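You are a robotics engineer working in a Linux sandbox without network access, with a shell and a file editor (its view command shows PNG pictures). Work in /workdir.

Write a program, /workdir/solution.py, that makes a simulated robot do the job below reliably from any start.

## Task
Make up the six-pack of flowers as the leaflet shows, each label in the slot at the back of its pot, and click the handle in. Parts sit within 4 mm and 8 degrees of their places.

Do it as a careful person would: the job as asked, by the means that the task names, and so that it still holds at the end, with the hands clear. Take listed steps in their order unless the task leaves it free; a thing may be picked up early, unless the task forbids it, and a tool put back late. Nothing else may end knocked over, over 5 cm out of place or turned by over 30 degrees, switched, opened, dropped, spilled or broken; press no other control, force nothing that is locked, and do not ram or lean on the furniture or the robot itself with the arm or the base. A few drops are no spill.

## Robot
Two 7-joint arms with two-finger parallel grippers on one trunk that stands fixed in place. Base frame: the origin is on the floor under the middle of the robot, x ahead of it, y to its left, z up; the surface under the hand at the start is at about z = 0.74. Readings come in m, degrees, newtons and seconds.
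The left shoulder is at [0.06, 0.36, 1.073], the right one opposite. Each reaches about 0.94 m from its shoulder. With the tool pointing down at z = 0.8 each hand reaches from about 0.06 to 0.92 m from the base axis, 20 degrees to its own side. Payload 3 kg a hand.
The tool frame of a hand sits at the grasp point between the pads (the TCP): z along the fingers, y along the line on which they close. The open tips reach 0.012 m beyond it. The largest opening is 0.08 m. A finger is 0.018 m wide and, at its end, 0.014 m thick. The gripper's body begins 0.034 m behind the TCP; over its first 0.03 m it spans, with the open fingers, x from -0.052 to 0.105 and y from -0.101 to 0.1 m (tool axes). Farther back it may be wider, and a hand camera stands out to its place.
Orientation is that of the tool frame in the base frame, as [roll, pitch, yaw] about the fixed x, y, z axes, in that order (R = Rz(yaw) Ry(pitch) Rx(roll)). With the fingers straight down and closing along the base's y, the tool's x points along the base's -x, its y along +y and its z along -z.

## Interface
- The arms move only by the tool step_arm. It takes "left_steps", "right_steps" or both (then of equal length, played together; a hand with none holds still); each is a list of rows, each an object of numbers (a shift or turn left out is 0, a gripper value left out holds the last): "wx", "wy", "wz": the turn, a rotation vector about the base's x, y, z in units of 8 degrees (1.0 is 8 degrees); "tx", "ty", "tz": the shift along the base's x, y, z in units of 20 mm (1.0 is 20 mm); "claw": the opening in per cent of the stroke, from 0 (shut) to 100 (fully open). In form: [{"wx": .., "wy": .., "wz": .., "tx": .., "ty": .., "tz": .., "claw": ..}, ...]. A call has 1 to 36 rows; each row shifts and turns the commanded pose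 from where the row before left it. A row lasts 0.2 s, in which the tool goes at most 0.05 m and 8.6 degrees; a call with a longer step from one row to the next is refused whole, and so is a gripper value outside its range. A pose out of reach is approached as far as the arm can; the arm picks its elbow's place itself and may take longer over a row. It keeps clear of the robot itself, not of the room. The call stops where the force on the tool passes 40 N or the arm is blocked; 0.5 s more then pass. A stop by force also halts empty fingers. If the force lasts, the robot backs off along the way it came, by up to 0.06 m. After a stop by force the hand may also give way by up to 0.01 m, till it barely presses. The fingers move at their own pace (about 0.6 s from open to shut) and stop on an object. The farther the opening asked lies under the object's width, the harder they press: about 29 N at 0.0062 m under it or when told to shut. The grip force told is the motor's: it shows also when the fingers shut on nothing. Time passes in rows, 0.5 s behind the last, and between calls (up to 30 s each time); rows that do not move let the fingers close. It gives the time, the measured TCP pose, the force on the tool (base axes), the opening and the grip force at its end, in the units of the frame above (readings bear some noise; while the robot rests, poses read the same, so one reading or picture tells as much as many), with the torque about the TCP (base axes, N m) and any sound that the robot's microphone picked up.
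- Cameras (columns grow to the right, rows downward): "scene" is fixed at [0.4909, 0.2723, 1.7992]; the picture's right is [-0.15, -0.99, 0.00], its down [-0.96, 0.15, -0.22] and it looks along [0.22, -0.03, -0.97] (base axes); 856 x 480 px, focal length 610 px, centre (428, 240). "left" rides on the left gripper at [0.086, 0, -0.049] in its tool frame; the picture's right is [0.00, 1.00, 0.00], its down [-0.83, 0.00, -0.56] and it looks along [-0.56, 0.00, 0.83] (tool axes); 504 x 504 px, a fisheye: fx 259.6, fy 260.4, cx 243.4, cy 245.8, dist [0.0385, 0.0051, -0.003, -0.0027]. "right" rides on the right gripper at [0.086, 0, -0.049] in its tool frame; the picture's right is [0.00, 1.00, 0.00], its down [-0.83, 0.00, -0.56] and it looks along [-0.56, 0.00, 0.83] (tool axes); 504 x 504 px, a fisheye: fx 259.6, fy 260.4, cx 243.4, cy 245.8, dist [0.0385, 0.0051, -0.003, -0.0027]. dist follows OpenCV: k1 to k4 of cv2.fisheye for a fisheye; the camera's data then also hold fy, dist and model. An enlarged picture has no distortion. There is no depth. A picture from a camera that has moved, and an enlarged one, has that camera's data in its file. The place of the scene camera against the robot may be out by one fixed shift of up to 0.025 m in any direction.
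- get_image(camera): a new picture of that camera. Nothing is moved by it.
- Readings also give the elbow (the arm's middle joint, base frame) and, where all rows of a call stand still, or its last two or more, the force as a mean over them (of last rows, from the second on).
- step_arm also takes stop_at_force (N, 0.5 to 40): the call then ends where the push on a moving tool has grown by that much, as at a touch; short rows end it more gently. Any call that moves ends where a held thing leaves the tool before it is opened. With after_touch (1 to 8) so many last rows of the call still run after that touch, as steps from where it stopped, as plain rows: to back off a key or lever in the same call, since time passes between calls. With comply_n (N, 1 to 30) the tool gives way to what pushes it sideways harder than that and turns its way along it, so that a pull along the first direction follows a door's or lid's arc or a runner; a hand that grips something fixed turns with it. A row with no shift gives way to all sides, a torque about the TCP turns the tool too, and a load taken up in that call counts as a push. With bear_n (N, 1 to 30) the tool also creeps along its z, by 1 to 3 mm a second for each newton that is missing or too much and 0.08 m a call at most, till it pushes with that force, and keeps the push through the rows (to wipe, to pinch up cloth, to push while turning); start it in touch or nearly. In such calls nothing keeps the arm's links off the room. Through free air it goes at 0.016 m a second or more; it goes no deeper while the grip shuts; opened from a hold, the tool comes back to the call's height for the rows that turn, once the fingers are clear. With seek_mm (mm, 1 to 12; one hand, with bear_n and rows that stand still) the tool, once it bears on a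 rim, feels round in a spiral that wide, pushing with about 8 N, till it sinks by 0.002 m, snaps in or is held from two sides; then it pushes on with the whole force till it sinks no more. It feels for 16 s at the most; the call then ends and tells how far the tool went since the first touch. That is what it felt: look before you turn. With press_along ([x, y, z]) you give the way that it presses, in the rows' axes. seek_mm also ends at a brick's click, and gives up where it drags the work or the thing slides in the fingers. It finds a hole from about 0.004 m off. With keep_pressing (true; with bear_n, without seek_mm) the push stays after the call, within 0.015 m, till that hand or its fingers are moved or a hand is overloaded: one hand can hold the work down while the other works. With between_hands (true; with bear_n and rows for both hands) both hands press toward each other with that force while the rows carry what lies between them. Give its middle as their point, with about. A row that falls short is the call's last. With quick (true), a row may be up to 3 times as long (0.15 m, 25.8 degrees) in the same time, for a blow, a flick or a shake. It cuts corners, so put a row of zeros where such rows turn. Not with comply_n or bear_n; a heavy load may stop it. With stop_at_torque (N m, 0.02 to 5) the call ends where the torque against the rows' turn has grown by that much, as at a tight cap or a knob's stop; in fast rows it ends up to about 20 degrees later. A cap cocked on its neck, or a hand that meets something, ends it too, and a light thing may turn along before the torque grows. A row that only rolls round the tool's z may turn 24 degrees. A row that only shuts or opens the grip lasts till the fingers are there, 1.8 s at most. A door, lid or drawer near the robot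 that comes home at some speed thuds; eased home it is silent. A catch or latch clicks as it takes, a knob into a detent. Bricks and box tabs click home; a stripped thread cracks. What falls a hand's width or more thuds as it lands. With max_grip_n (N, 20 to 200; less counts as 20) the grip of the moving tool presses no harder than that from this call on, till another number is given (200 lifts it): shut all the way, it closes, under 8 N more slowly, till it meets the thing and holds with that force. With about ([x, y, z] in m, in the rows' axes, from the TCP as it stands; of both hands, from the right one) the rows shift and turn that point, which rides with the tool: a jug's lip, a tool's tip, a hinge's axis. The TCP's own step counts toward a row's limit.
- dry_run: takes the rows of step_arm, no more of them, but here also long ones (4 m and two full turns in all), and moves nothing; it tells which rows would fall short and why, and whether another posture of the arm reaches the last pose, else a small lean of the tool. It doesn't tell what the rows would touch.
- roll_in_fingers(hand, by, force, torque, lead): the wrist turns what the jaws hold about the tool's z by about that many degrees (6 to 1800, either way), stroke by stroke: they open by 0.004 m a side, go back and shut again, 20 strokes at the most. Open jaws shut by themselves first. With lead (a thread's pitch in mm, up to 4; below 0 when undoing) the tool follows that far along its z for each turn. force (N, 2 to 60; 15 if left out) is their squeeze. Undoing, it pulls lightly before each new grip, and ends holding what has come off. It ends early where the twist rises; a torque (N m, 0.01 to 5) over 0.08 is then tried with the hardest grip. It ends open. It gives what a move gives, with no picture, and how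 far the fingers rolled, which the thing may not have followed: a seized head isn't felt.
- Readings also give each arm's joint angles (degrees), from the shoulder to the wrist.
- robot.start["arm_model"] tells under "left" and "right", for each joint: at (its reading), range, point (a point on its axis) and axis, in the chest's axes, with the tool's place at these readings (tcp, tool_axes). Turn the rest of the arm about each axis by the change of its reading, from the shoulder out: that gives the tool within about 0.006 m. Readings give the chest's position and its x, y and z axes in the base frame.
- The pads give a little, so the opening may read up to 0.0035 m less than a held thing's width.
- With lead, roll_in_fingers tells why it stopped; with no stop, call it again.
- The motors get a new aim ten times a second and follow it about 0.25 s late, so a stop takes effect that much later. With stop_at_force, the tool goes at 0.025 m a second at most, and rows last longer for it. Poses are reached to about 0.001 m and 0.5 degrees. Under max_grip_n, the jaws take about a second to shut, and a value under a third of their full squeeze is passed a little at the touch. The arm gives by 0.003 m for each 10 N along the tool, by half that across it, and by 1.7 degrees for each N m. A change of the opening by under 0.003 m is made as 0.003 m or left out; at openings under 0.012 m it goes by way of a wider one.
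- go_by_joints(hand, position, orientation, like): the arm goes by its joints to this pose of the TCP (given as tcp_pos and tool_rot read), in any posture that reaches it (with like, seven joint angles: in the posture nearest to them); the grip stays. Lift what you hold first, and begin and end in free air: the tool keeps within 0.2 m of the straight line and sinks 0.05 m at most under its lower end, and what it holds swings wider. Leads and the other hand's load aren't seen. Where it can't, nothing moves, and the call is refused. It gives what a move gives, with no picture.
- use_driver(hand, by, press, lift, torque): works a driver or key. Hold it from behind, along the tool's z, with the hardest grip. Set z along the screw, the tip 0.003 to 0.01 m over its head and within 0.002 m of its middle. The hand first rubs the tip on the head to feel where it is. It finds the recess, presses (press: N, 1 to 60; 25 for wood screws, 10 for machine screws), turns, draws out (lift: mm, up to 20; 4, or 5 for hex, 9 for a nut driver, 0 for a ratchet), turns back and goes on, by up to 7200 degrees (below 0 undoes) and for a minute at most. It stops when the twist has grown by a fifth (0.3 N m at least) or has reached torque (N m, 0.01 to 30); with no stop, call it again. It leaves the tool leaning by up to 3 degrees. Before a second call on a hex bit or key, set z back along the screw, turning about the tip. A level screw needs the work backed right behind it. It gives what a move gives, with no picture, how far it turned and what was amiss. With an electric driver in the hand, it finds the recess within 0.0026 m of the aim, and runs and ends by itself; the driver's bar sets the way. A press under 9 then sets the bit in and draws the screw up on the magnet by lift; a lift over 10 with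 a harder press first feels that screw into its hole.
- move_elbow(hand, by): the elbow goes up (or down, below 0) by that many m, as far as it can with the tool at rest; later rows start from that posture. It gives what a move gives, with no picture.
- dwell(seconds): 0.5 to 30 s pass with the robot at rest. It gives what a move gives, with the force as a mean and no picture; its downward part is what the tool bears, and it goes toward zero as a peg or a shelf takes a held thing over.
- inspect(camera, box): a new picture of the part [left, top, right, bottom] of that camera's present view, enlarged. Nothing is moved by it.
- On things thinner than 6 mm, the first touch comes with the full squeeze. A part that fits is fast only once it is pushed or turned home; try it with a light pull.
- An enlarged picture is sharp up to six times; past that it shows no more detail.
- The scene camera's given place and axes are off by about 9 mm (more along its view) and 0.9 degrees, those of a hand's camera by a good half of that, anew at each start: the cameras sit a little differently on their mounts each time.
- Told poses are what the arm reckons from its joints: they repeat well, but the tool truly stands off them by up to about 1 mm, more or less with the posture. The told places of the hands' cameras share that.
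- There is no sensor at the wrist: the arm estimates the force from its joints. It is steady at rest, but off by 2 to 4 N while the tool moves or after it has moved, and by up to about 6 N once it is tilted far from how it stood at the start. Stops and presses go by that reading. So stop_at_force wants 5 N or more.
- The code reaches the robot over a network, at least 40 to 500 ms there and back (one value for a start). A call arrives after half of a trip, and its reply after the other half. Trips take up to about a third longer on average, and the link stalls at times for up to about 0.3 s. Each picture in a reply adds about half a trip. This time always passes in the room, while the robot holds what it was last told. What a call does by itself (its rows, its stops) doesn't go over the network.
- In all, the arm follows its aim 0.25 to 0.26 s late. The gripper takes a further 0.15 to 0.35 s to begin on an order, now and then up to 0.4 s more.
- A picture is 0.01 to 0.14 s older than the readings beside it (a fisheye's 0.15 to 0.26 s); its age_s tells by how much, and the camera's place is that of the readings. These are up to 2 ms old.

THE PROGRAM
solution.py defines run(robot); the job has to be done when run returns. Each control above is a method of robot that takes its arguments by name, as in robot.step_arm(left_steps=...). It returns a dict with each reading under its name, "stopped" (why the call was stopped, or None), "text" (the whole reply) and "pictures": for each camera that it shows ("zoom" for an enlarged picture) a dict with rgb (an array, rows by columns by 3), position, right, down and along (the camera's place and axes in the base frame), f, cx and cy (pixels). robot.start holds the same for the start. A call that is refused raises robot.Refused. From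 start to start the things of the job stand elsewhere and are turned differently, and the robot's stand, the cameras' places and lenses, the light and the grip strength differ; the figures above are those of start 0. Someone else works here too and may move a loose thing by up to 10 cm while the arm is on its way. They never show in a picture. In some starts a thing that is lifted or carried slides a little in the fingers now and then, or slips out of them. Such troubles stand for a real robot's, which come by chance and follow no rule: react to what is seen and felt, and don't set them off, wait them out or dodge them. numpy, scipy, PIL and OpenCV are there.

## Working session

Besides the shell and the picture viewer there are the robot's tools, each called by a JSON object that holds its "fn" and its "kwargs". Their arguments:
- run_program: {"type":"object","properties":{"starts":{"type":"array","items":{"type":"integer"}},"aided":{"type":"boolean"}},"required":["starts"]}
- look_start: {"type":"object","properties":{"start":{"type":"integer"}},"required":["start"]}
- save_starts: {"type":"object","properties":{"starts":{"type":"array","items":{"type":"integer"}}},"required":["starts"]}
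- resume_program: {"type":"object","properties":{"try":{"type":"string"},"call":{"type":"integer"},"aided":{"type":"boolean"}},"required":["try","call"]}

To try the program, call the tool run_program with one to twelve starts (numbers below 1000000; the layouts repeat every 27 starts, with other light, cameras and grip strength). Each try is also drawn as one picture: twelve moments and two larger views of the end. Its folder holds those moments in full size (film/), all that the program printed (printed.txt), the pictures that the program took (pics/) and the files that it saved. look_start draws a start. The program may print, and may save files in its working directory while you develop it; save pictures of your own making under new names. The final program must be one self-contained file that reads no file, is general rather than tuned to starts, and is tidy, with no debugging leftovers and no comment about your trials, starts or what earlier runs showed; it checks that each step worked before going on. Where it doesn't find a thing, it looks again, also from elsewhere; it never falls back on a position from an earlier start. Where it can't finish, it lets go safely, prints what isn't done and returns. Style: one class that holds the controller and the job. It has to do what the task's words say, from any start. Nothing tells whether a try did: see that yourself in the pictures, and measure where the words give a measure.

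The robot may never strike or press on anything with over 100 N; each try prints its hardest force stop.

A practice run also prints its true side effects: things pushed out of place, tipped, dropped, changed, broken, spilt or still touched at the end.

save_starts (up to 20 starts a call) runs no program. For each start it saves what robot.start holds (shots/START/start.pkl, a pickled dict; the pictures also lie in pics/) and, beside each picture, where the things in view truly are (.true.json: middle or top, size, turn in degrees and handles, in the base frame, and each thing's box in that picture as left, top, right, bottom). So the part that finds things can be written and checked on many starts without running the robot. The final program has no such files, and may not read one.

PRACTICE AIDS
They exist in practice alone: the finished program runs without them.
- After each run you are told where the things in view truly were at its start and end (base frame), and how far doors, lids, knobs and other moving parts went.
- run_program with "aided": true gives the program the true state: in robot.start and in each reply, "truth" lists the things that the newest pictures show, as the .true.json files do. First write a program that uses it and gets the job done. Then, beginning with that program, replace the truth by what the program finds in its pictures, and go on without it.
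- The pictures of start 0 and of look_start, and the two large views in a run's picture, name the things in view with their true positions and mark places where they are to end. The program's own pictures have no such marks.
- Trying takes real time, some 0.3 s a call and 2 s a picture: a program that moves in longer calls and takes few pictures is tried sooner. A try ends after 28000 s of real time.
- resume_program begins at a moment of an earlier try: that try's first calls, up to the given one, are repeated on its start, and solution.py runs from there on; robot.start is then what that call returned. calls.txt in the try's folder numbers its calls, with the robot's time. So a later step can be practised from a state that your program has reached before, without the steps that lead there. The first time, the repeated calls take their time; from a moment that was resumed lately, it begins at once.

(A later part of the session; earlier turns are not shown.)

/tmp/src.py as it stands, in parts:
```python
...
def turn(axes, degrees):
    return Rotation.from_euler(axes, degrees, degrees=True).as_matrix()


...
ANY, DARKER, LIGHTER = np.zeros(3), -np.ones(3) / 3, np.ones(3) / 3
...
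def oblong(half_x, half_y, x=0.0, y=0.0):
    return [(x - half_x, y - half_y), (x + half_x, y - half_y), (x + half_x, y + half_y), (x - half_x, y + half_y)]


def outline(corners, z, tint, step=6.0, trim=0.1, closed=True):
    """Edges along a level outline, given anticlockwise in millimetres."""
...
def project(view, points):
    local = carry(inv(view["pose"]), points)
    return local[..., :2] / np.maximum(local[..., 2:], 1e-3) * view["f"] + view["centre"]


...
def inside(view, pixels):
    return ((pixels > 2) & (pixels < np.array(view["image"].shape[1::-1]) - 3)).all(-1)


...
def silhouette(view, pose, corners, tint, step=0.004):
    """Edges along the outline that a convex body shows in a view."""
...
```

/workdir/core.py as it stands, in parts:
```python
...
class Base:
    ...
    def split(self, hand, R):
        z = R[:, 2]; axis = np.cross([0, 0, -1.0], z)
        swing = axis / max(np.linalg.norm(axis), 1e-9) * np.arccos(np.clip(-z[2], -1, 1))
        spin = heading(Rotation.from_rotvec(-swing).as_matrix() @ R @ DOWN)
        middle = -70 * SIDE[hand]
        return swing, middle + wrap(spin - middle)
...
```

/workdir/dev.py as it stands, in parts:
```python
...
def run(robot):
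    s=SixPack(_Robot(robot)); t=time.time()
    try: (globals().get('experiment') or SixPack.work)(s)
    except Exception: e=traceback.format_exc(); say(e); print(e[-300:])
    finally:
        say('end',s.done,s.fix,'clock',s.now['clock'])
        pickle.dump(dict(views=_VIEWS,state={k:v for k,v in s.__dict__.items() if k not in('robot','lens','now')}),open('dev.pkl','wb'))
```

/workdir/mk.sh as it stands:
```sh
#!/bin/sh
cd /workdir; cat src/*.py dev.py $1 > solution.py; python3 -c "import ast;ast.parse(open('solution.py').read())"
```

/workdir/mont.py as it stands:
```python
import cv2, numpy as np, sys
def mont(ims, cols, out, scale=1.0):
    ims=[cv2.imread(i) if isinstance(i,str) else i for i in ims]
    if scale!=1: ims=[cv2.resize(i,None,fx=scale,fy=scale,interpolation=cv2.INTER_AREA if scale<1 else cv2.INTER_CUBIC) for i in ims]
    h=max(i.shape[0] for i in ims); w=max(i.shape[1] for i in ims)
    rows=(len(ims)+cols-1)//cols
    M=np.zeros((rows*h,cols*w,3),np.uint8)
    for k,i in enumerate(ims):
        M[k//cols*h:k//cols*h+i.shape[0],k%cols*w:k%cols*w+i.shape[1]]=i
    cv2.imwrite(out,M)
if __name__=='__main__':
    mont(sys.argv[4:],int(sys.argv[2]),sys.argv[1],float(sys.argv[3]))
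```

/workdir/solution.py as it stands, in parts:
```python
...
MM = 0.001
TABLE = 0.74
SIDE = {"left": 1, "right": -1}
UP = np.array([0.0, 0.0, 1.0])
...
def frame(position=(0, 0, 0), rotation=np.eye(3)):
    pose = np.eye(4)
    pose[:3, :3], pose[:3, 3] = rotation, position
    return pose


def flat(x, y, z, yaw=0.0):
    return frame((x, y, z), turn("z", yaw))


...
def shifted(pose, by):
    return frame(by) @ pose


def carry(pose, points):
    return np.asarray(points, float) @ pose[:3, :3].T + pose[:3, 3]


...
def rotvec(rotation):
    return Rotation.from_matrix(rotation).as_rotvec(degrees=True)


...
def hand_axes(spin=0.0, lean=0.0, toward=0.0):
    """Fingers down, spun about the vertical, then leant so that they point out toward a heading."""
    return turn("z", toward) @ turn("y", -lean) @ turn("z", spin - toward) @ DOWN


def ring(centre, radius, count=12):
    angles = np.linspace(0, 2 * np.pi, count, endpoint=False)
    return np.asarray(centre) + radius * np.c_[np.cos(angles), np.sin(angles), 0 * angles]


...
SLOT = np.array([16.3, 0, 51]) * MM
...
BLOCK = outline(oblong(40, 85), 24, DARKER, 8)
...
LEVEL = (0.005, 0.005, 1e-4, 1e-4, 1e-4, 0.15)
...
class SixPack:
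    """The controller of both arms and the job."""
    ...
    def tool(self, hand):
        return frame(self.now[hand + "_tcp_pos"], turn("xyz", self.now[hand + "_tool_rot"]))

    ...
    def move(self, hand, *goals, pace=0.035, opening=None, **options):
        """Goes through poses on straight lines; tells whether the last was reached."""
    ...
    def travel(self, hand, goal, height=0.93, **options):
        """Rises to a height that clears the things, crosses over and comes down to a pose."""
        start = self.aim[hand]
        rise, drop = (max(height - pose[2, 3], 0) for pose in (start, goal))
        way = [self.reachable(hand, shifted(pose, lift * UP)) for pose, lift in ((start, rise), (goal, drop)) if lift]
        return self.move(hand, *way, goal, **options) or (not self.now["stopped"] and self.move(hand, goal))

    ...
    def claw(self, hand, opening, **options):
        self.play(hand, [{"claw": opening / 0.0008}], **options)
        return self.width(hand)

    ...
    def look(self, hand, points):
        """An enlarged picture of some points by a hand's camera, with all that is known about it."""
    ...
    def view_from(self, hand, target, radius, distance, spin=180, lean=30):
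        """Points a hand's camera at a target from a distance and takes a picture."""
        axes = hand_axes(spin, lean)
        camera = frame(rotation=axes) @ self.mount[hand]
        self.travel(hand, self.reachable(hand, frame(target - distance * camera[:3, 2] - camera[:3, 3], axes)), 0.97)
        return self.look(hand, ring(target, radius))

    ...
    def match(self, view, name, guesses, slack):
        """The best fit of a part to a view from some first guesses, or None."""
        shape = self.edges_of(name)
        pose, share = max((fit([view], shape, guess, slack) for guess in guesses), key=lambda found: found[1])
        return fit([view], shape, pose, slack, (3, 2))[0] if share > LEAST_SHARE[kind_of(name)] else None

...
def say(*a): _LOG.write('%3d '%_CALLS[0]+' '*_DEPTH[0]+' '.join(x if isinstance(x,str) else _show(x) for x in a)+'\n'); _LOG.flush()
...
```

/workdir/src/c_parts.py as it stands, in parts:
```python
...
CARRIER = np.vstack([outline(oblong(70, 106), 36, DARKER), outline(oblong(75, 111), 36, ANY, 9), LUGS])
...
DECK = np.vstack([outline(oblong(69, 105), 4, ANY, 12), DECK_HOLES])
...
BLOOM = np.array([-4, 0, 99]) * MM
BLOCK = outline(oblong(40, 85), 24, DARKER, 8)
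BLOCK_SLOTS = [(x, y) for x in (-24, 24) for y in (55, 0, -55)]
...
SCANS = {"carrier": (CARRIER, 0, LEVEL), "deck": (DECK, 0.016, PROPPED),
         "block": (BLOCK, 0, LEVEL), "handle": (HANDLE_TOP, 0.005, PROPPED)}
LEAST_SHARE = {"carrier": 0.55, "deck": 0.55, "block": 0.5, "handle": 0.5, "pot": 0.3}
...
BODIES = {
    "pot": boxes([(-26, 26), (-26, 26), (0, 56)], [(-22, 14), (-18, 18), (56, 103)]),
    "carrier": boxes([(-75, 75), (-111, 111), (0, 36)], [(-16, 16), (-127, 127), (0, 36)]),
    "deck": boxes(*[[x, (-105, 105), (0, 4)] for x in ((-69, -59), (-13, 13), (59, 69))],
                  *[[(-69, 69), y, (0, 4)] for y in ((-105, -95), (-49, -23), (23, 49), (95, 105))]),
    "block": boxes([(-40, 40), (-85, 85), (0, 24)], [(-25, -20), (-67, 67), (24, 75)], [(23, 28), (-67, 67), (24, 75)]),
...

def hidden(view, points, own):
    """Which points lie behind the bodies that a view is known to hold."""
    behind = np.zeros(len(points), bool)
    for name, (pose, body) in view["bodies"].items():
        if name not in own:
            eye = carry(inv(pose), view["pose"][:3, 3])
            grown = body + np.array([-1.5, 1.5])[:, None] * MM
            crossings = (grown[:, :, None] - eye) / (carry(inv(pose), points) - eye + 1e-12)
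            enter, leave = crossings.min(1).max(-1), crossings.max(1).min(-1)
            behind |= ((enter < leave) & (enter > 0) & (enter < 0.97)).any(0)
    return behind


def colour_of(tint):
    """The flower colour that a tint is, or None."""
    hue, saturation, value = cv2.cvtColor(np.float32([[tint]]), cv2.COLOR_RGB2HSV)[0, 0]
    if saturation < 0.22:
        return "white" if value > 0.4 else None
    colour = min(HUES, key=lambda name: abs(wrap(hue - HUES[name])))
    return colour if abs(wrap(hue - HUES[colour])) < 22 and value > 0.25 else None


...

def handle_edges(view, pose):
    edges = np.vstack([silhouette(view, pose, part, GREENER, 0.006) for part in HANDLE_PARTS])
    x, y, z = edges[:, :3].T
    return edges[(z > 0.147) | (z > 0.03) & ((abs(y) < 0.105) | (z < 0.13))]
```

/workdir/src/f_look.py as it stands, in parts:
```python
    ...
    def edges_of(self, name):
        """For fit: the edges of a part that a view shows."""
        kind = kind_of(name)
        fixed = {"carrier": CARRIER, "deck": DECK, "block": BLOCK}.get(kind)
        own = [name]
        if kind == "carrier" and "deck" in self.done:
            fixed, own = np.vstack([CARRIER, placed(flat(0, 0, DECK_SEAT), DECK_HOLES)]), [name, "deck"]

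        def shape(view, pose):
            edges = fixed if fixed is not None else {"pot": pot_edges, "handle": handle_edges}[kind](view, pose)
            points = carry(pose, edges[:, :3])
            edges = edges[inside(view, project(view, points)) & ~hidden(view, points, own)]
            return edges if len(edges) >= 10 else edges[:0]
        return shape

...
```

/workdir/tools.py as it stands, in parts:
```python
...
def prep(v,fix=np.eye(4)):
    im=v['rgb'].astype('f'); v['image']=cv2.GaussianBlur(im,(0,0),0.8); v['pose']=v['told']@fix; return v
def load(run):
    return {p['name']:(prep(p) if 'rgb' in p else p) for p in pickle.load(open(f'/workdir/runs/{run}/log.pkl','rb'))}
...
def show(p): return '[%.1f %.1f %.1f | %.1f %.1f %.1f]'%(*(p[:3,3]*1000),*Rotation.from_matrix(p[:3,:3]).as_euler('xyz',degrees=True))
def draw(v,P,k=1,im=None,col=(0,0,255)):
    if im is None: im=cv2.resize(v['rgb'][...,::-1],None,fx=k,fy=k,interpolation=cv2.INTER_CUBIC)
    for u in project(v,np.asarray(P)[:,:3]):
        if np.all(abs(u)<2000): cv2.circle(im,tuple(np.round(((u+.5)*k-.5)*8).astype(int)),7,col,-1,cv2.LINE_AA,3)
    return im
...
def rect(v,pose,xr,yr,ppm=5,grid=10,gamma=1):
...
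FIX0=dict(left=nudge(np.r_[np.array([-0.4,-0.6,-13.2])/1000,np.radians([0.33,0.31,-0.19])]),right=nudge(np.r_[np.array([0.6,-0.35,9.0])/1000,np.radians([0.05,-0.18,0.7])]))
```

```bash
cd /workdir && cat > mkres.py <<'EOF'
# usage: mkres.py run experiment.py  -> solution.py that restores the state saved by that run
import sys,pickle,base64,zlib,subprocess
st=pickle.load(open(f'/workdir/runs/{sys.argv[1]}/dev.pkl','rb'))['state']
blob=base64.b64encode(zlib.compress(pickle.dumps(st))).decode()
open('/tmp/res.py','w').write(open(sys.argv[2]).read()+f'''
_STATE="{blob}"
_run=run
def run(robot):
    import base64,zlib
    pics={{h:robot.get_image(camera=h)['pictures'][h] for h in SIDE}}
    r=robot.step_arm(left_steps=[{{}}]); robot.start={{**robot.start,**r,'pictures':pics}}
    init=SixPack.__init__
    def new(s,rb):
        init(s,rb); st=pickle.loads(zlib.decompress(base64.b64decode(_STATE))); st.pop('aim'); s.__dict__.update(st)
    SixPack.__init__=new
    _run(robot)
''')
subprocess.run(['/workdir/mk.sh','/tmp/res.py'])
EOF
cat >> tools.py <<'EOF'
def views(run):
    run=sorted(glob.glob(f'/workdir/runs/{run}*'))[-1]
    D=pickle.load(open(run+'/dev.pkl','rb')); V=D['views']; F=sorted(glob.glob(run+'/pics/*_zoom.png'),key=lambda f:int(os.path.basename(f).split('_')[0]))[-len(V):]
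    for v,f in zip(V,F):
        v['rgb']=cv2.imread(f)[...,::-1].copy(); v['image']=cv2.GaussianBlur(v['rgb'].astype('f'),(0,0),0.8)
    return V
def job(v):
    s=SixPack.__new__(SixPack); s.at=dict(v['at']); s.held=dict(v['held']); s.done=list(v['done']); return s
def tag(v,im=None):
    return cv2.putText(v['rgb'][...,::-1].copy() if im is None else im,str(v['n']),(5,25),0,.9,(0,255,255),2)
EOF
cat > ex.py <<'EOF'
def experiment(s):
    h='left'
    v=s.view_from(h,np.array([.632,-.121,.79]),0.12,0.25,0,0)
    B=s.at['block']=s.match(v,'block',[flat(.632,-.121,TABLE,14)],LEVEL)
    # purple label: back left
    L=B@flat(.024,.055,.005)
    grip=frame((0,0,.073),hand_axes(-90))
    s.travel(h,shifted(L@grip,.03*UP),opening=.014)
    v=s.look(h,carry(B,BLOCK[:,:3]*1.1)); B=s.at['block']=s.match(v,'block',[B],LEVEL)
    L=B@flat(.024,.055,.005)
    s.look(h,ring(L[:3,3]+.05*UP,.035))
    s.move(h,L@grip,stop_at_force=6); s.claw(h,0,max_grip_n=200)
    s.look(h,ring(L[:3,3]+.05*UP,.045))
    s.move(h,shifted(L@grip,.03*UP),pace=.01)
    slot=s.at['purple']@frame(SLOT)
    s.travel(h,shifted(slot@grip,.012*UP),0.94)
    def pics():
        s.look(h,ring(slot[:3,3]+[-.012,0,0.004],.036)); s.look(h,ring(slot[:3,3]+.003*UP,.013))
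    pics()
    for dz in(.003,):
        s.move(h,shifted(slot@grip,dz*UP),pace=.005); say('at',s.tool(h),shifted(slot@grip,dz*UP))
        pics()
    # small step response
    for d in [(0.3,0,0)]*4+[(-0.3,0,0)]*6+[(0.3,0,0)]*2:
        s.move(h,shifted(s.aim[h],np.array(d)*MM)); say('step',np.round((s.aim[h][:3,3]-slot[:3,3])*1000,2),np.round((s.tool(h)[:3,3]-slot[:3,3])*1000,2),np.round(rotvec(s.tool(h)[:3,:3]@s.aim[h][:3,:3].T),2))
    a=s.aim[h]
    for d in [0,0,0.3,0.6,0,-0.3,-0.6]:
        g=shifted(a,(d*MM,0,0)); s.move(h,shifted(g,.01*UP),g,pace=.005); say('redo',np.round((s.aim[h][:3,3]-slot[:3,3])*1000,2),np.round((s.tool(h)[:3,3]-slot[:3,3])*1000,2),np.round(rotvec(s.tool(h)[:3,:3]@s.aim[h][:3,:3].T),2))
    pics()
EOF
python3 mkres.py 010_start19 ex.py; tail -2 runs/010_start19/calls.txt
```

```text
129 280.5 s inspect
130 284.0 s step_arm
```

{"fn": "resume_program", "kwargs": {"try": "010_start19", "call": 130}}

```text
start 19: the program ran to its end; ended at 297 s after 7 calls; force stops 0; side effects: none; picture: runs/011_start19/film.png
truly, at the start (base frame, m): plant carrier middle [0.716, 0.229, 0.758], turned -106.0 degrees; pot deck middle [0.639, 0.501, 0.758], turned -95.0 degrees; red flower middle [0.758, -0.094, 0.768], turned -75.0 degrees; red label middle [0.606, -0.127, 0.78], turned -76.0 degrees; yellow flower middle [0.734, -0.202, 0.768], turned -93.0 degrees; yellow label middle [0.669, -0.168, 0.78], turned -76.0 degrees; purple flower middle [0.746, 0.032, 0.768], turned -100.0 degrees; purple label middle [0.642, -0.061, 0.78], turned -76.0 degrees; white flower middle [0.813, -0.218, 0.768], turned -82.0 degrees; white label middle [0.622, -0.18, 0.78], turned -76.0 degrees; orange flower middle [0.626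, 0.034, 0.768], turned -128.0 degrees; orange label middle [0.595, -0.073, 0.78], turned -76.0 degrees; pink flower middle [0.825, 0.009, 0.768], turned -82.0 degrees; pink label middle [0.655, -0.115, 0.78], turned -76.0 degrees; carrier handle middle [0.836, 0.538, 0.819], turned -91.0 degrees; yellow flower leaves middle [0.731, -0.2, 0.822], turned to 0.0 degrees (shut 0.0, open 75.0)
truly, at the end (base frame, m): plant carrier middle [0.716, 0.229, 0.758], turned -106.0 degrees; pot deck middle [0.716, 0.228, 0.771], turned -107.0 degrees; red flower middle [0.771, 0.287, 0.773], turned -107.0 degrees; red label middle [0.606, -0.127, 0.78], turned -76.0 degrees; yellow flower middle [0.751, 0.218, 0.773], turned -107.0 degrees; yellow label middle [0.669, -0.168, 0.78], turned -76.0 degrees; purple flower middle [0.73, 0.149, 0.773], turned -107.0 degrees; purple label middle [0.642, -0.061, 0.78], turned -76.0 degrees; white flower middle [0.703, 0.308, 0.773], turned -107.0 degrees; white label middle [0.622, -0.18, 0.78], turned -76.0 degrees; orange flower middle [0.682, 0.239, 0.773], turned -105.0 degrees; orange label middle [0.595, -0.073, 0.78], turned -76.0 degrees; pink flower middle [0.661, 0.17, 0.773], turned -106.0 degrees; pink label middle [0.655, -0.115, 0.78], turned -76.0 degrees; carrier handle middle [0.836, 0.538, 0.819], turned -91.0 degrees; label block middle [0.631, -0.121, 0.752], turned -76.0 degrees
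truly, parts that move: yellow flower leaves turns from 0 (shut) to 75 (open) degrees: 0 at the start, 0 to 0 on the way, 0 at the end; orange flower leaves turns from 0 (shut) to 75 (open) degrees: -0 at the start, -0 to -0 on the way, -0 at the end; red flower leaves turns from 0 (shut) to 75 (open) degrees: 0 at the start, 0 to 0 on the way, 0 at the end; purple flower leaves turns from 0 (shut) to 75 (open) degrees: -0 at the start, -0 to -0 on the way, -0 at the end; pink flower leaves turns from 0 (shut) to 75 (open) degrees: -0 at the start, -0 to -0 on the way, -0 at the end; white flower leaves turns from 0 (shut) to 75 (open) degrees: -0 at the start, -0 to -0 on the way, -0 at the end
         ~~~~~~~~~~~~~~~~~~~~~~~~~~~~~~~~~~~~~~~~~~~~~^^^
  File "solution.py", line 851, in experiment
    L=B@flat(.024,.055,.005)
      ~^~~~~~~~~~~~~~~~~~~~~
ValueError: matmul: Input operand 0 does not have enough dimensions (has 0, gufunc core with signature (n?,k),(k,m?)->(n?,m?) requires 1)
```

```bash
cd /workdir && cat runs/011_start19/trace.txt | cut -c1-200 | head -5; python3 - <<'EOF'
from tools import *
V=views('011'); ims=[tag(v,draw(v,carry(v['at'].get('block') if v['n'] else flat(.632,-.121,TABLE,14),BLOCK[:,:3]))) for v in V]
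mont(ims,3,'v/a.png',1)
EOF
```

```text
  2 match v0 block [631.5 -120.1 740.0|-0.0 0.0 14.2] 0.52
  4 match v1 block None 0.40
  4 Traceback (most recent call last):
  File "solution.py", line 837, in run
    try: (globals().get('experiment') or SixPack.work)(s)
```

View /workdir/v/a.png

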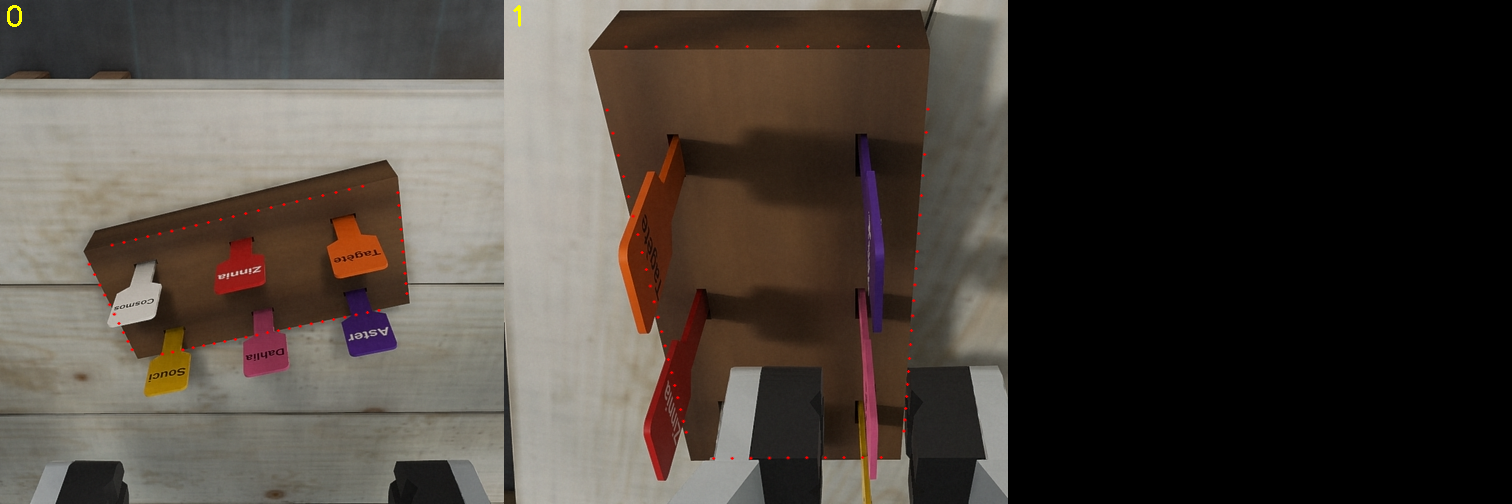

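```bash
cd /workdir && python3 - <<'EOF'
s=open('src/c_parts.py').read()
a=s.index('def hidden'); b=s.index('def colour_of')
s=s[:a]+'''def hidden(view, points, bodies):
    """Which points lie behind any of some bodies (each a pose and its boxes), as a view has them."""
    behind = np.zeros(len(points), bool)
    for pose, body in bodies:
        eye = carry(inv(pose), view["pose"][:3, 3])
        grown = body + np.array([-1.5, 1.5])[:, None] * MM
        crossings = (grown[:, :, None] - eye) / (carry(inv(pose), points) - eye + 1e-12)
        enter, leave = crossings.min(1).max(-1), crossings.max(1).min(-1)
        behind |= ((enter < leave) & (enter > 0) & (enter < 0.97)).any(0)
    return behind


'''+s[b:]
s=s.replace('''def handle_edges''','''def block_edges(view, pose):
    edges = silhouette(view, pose, BLOCK, DARKER, 0.006)
    return edges[~hidden(view, carry(pose, edges[:, :3]), [(pose, BODIES["block"][1:])])]


def handle_edges''')
s=s.replace('BLOCK = outline(oblong(40, 85), 24, DARKER, 8)','''BLOCK = np.array([(x, y, z) for x, y in oblong(40, 85) for z in (0, 24)]) * MM
BLOCK_TOP = outline(oblong(40, 85), 24, DARKER, 8)''').replace('"block": (BLOCK, 0','"block": (BLOCK_TOP, 0')
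open('src/c_parts.py','w').write(s)
s=open('src/f_look.py').read()
s=s.replace('''{"carrier": CARRIER, "deck": DECK, "block": BLOCK}''','''{"carrier": CARRIER, "deck": DECK}''')
s=s.replace('''{"pot": pot_edges, "handle": handle_edges}[kind](view, pose)''','''SILHOUETTES[kind](view, pose)''')
s=s.replace('''            edges = edges[inside(view, project(view, points)) & ~hidden(view, points, own)]''','''            others = [body for other, body in view["bodies"].items() if other not in own]
            edges = edges[inside(view, project(view, points)) & ~hidden(view, points, others)]''')
open('src/f_look.py','w').write(s)
open('src/c_parts.py','a').write('''
SILHOUETTES = {"pot": pot_edges, "block": block_edges, "handle": handle_edges}

''')
EOF
sed -i 's/print(e\[-300:\])/print(e[-80:])/' dev.py; python3 mkres.py 010_start19 ex.py
```

```text
(no output)
```

{"fn": "resume_program", "kwargs": {"try": "010_start19", "call": 130}}

```text
start 19: the program ran to its end; ended at 335 s after 39 calls; force stops 0; side effects: pack label purple is still touched; picture: runs/012_start19/film.png
truly, at the start (base frame, m): plant carrier middle [0.716, 0.229, 0.758], turned -106.0 degrees; pot deck middle [0.639, 0.501, 0.758], turned -95.0 degrees; red flower middle [0.758, -0.094, 0.768], turned -75.0 degrees; red label middle [0.606, -0.127, 0.78], turned -76.0 degrees; yellow flower middle [0.734, -0.202, 0.768], turned -93.0 degrees; yellow label middle [0.669, -0.168, 0.78], turned -76.0 degrees; purple flower middle [0.746, 0.032, 0.768], turned -100.0 degrees; purple label middle [0.642, -0.061, 0.78], turned -76.0 degrees; white flower middle [0.813, -0.218, 0.768], turned -82.0 degrees; white label middle [0.622, -0.18, 0.78], turned -76.0 degrees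; orange flower middle [0.626, 0.034, 0.768], turned -128.0 degrees; orange label middle [0.595, -0.073, 0.78], turned -76.0 degrees; pink flower middle [0.825, 0.009, 0.768], turned -82.0 degrees; pink label middle [0.655, -0.115, 0.78], turned -76.0 degrees; carrier handle middle [0.836, 0.538, 0.819], turned -91.0 degrees; yellow flower leaves middle [0.731, -0.2, 0.822], turned to 0.0 degrees (shut 0.0, open 75.0)
truly, at the end (base frame, m): plant carrier middle [0.716, 0.229, 0.758], turned -106.0 degrees; pot deck middle [0.716, 0.228, 0.771], turned -107.0 degrees; red flower middle [0.771, 0.287, 0.773], turned -107.0 degrees; red label middle [0.607, -0.127, 0.78], turned -76.0 degrees; yellow flower middle [0.751, 0.218, 0.773], turned -107.0 degrees; yellow label middle [0.669, -0.168, 0.78], turned -76.0 degrees; purple flower middle [0.73, 0.149, 0.773], turned -107.0 degrees; purple label middle [0.748, 0.146, 0.836], turned -106.0 degrees; white flower middle [0.703, 0.308, 0.773], turned -107.0 degrees; white label middle [0.623, -0.18, 0.78], turned -76.0 degrees; orange flower middle [0.682, 0.239, 0.773], turned -105.0 degrees; orange label middle [0.596, -0.073, 0.78], turned -76.0 degrees; pink flower middle [0.661, 0.17, 0.773], turned -106.0 degrees; pink label middle [0.656, -0.115, 0.78], turned -76.0 degrees; carrier handle middle [0.836, 0.538, 0.819], turned -91.0 degrees; purple flower leaves middle [0.727, 0.15, 0.826], turned to -0.0 degrees (shut 0.0, open 75.0)
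truly, parts that move: yellow flower leaves turns from 0 (shut) to 75 (open) degrees: 0 at the start, 0 to 0 on the way, 0 at the end; purple flower leaves turns from 0 (shut) to 75 (open) degrees: -0 at the start, -0 to -0 on the way, -0 at the end
```

```bash
cd /workdir && cat runs/012_start19/trace.txt | cut -c1-200; python3 - <<'EOF'
from tools import *
V=views('012'); mont([tag(v) for v in V[2:]],4,'v/a.png',0.9)
EOF
```

```text
  2 match v0 block [630.5 -120.6 740.0|-0.0 -0.0 14.2] 0.90
  4 match v1 block [631.2 -120.9 740.0|0.0 0.0 14.3] 0.78
  6 move left ok [642.4 -62.1 817.8|-179.8 -0.1 104.3] err [ 1.5 -0.4 -0.2] F [-1.3 -1.   0.8] 
  7 claw left 0 -> 0.0005
 13 at [748.8 145.7 874.2|179.7 0.1 74.0] [747.6 146.1 873.8|180.0 0.0 73.9]
 16 step [ 0.25  0.02 76.  ] [ 1.04 -0.39 76.44] [-0.13 -0.12  0.14]
 17 step [ 0.55  0.02 76.  ] [ 1.04 -0.39 76.44] [-0.13 -0.12  0.14]
 18 step [ 0.85  0.02 76.  ] [ 2.24 -0.79 76.34] [-0.13 -0.12  0.14]
 19 step [ 1.15  0.02 76.  ] [ 2.14 -0.69 76.34] [-0.13 -0.12  0.14]
 20 step [ 0.85  0.02 76.  ] [ 2.14 -0.79 76.34] [-0.13 -0.12  0.14]
 21 step [ 0.55  0.02 76.  ] [ 2.14 -0.69 76.34] [-0.13 -0.12  0.14]
 22 step [ 0.25  0.02 76.  ] [ 1.44 -0.49 76.24] [-0.16 -0.22  0.14]
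 23 step [-0.05  0.02 76.  ] [ 1.44 -0.49 76.14] [-0.13 -0.12  0.14]
 24 step [-0.35  0.02 76.  ] [ 0.44 -0.29 75.94] [-0.13 -0.12  0.14]
 25 step [-0.65  0.02 76.  ] [ 0.44 -0.39 76.04] [-0.13 -0.12  0.14]
 26 step [-0.35  0.02 76.  ] [ 0.44 -0.39 76.04] [-0.13 -0.12  0.14]
 27 step [-0.05  0.02 76.  ] [ 1.44 -0.49 76.24] [-0.13 -0.12  0.14]
 28 redo [-0.05  0.02 76.  ] [ 1.14 -0.49 76.64] [-0.16 -0.22  0.14]
 29 redo [-0.05  0.02 76.  ] [ 0.94 -0.39 76.24] [-0.16 -0.22  0.14]
 30 redo [ 0.25  0.02 76.  ] [ 1.54 -0.59 76.44] [-0.13 -0.12  0.14]
 31 redo [ 0.55  0.02 76.  ] [ 1.34 -0.29 75.84] [-0.13 -0.12  0.14]
 32 redo [-0.05  0.02 76.  ] [ 1.24 -0.39 76.44] [-0.13 -0.12  0.14]
 33 redo [-0.35  0.02 76.  ] [ 1.34 -0.69 76.44] [-0.16 -0.22  0.14]
 34 redo [-0.65  0.02 76.  ] [ 0.24 -0.39 76.54] [-0.16 -0.22  0.14]
 36 end (deck purple yellow red orange pink white) {left[-1.3 -3.2 -10.9|0.3 0.3 0.2] right[-2.2 -7.2 4.9|-0.1 0.5 0.2]} clock 333.9
```

View /workdir/v/a.png

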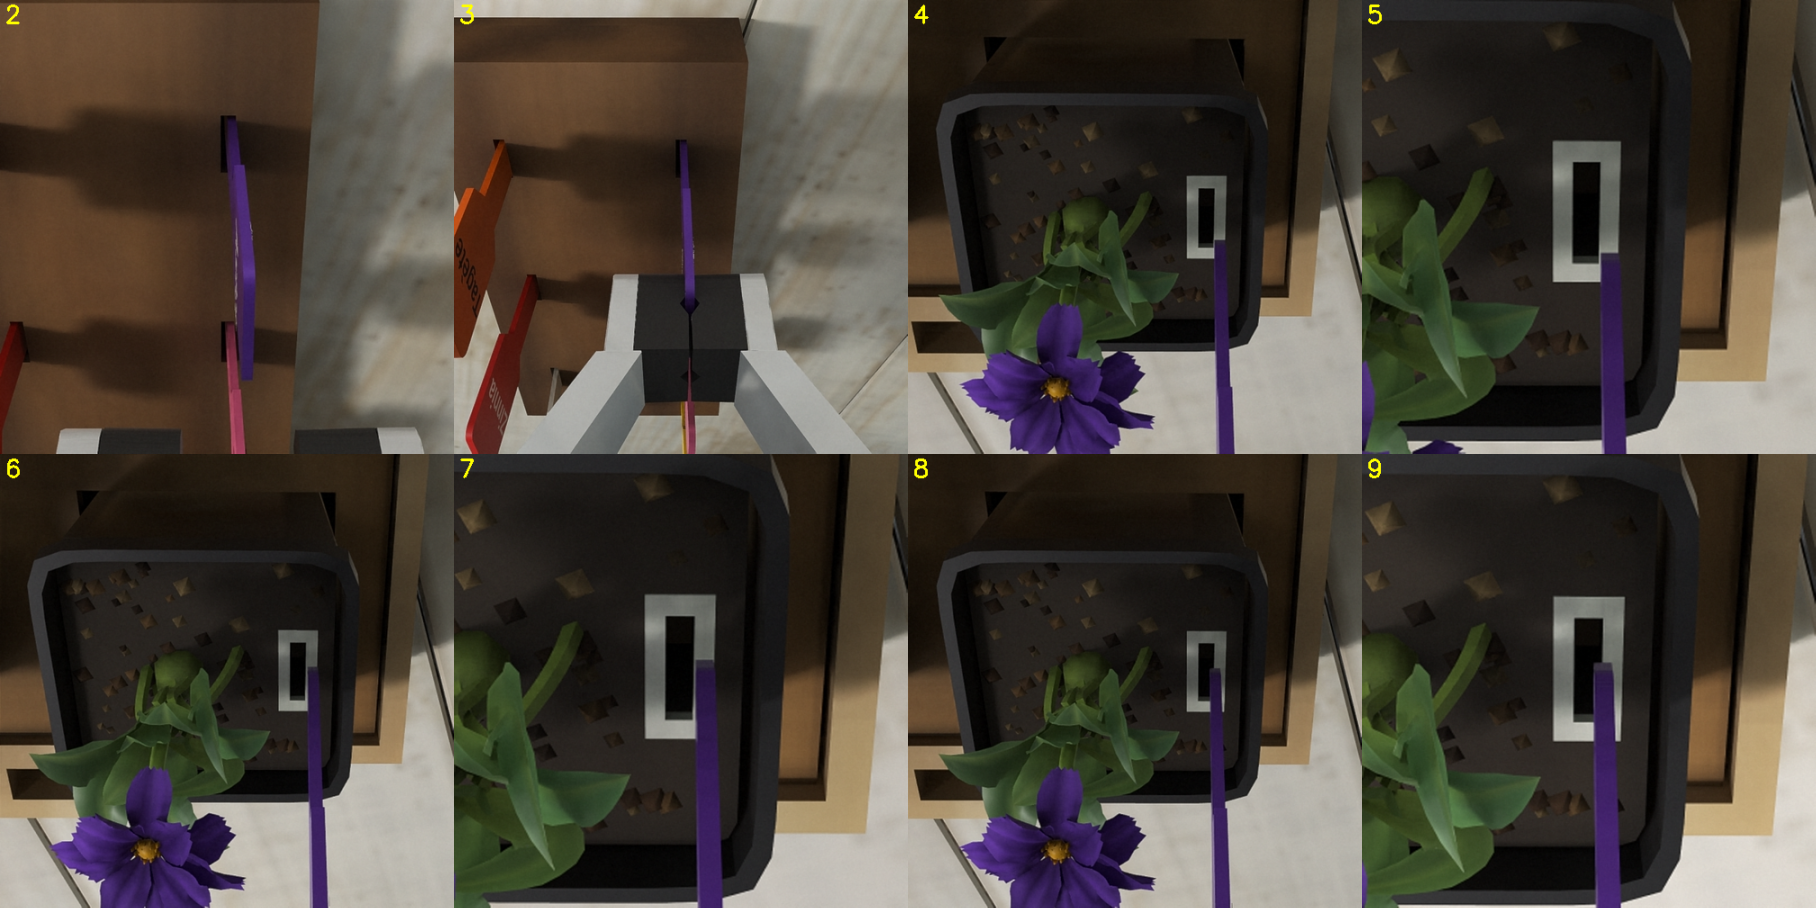

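```bash
cd /workdir && python3 - <<'EOF'
from tools import *
M=load('008_start0')
for v in M.values(): prep(v,FIX0[v['hand']])
T=M['a1']['tool']; print(show(T),show(M['a4']['tool']))
import re
print(open('runs/008_start0/solution.py').read().split('def run')[1][:1500])
EOF
```

```text
[659.5 149.9 899.2 | 180.0 0.0 90.9] [625.5 20.0 880.1 | -176.9 1.2 90.2]
(robot):
    b=Base(robot)
    b.fix['left']=nudge(np.r_[np.array([-0.4,-0.6,-13.2])/1000,np.radians([0.33,0.31,-0.19])])
    b.fix['right']=nudge(np.r_[np.array([0.6,-0.35,9.0])/1000,np.radians([0.05,-0.18,0.7])])
    P=flat(0.749,-0.206,0,-41); R=hand_axes(-41+90)
    b.move('right',frame([0.75,-0.2,0.92],R),claw=0)
    for off in (0.028,0.024,0.020,0.0163,0.012,0.006):
        p=carry(P,[off,0,0])
        b.move('right',frame(p+[0,0,0.87],R)); b.settle('right',frame(p+[0,0,0.87],R))
        b.move('right',frame(p+[0,0,0.812],R),pace=0.003,stop_at_force=5)
        print('off',off,'tip z',round(b.tool('right')[2,3]-0.012,4))
        b.truth('yellow flower',cam='right')
        b.move('right',frame(p+[0,0,0.87],R))
    b.move('right',frame([0.6,-0.2,1.0],hand_axes()),claw=100)
    R=hand_axes(-89)
    b.move('left',frame([0.6245,0.02,0.95],R),claw=25)
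    b.move('left',frame([0.6245,0.02,0.83],R)); b.settle('left',frame([0.6245,0.02,0.83],R))
    b.look('left',b.ring([0.6245,0.02,0.79],0.04),'a0')
    b.move('left',frame([0.6245,0.02,0.818],R))
    print(b.claw('left',0,max_grip_n=20))
    b.move('left',frame([0.6245,0.02,0.90],R),pace=0.01); print(b.now['left_force'])
    b.move('left',frame([0.66,0.15,0.90],R),pace=0.02)
    b.truth('orange label',cam='left')
    b.look('left',b.ring([0.66,0.15,0.865],0.05),'a1')
    b.move('right',b.eye_at('right',[0.42,0.0,0.92],hand_axes(30,35,30)))
    b.look('right',b.ring([0.66,0.15,0.865],0.05),'a2')
    b.look('right',b.ring([0.66,0
```

```bash
cd /workdir && python3 - <<'EOF'
from tools import *
V=views('012'); v=V[0]; B=V[2]['at']['block']
R=np.array([[0,0,-1.],[-1,0,0],[0,1,0]])
ims=[rect(v,B@frame((-.024,y,.005),turn('y',2))@frame((-.001,0,0),R),(-16,16),(10,75),9,5,0.8) for y in (.055,0)]
v=V[6]; P=v['at']['purple']
ims.append(rect(v,P@flat(0,0,.056,-90),(-30,30),(-30,30),10,5,0.5))
mont(ims,3,'v/a.png',1)
EOF
```

```text
(no output)
```

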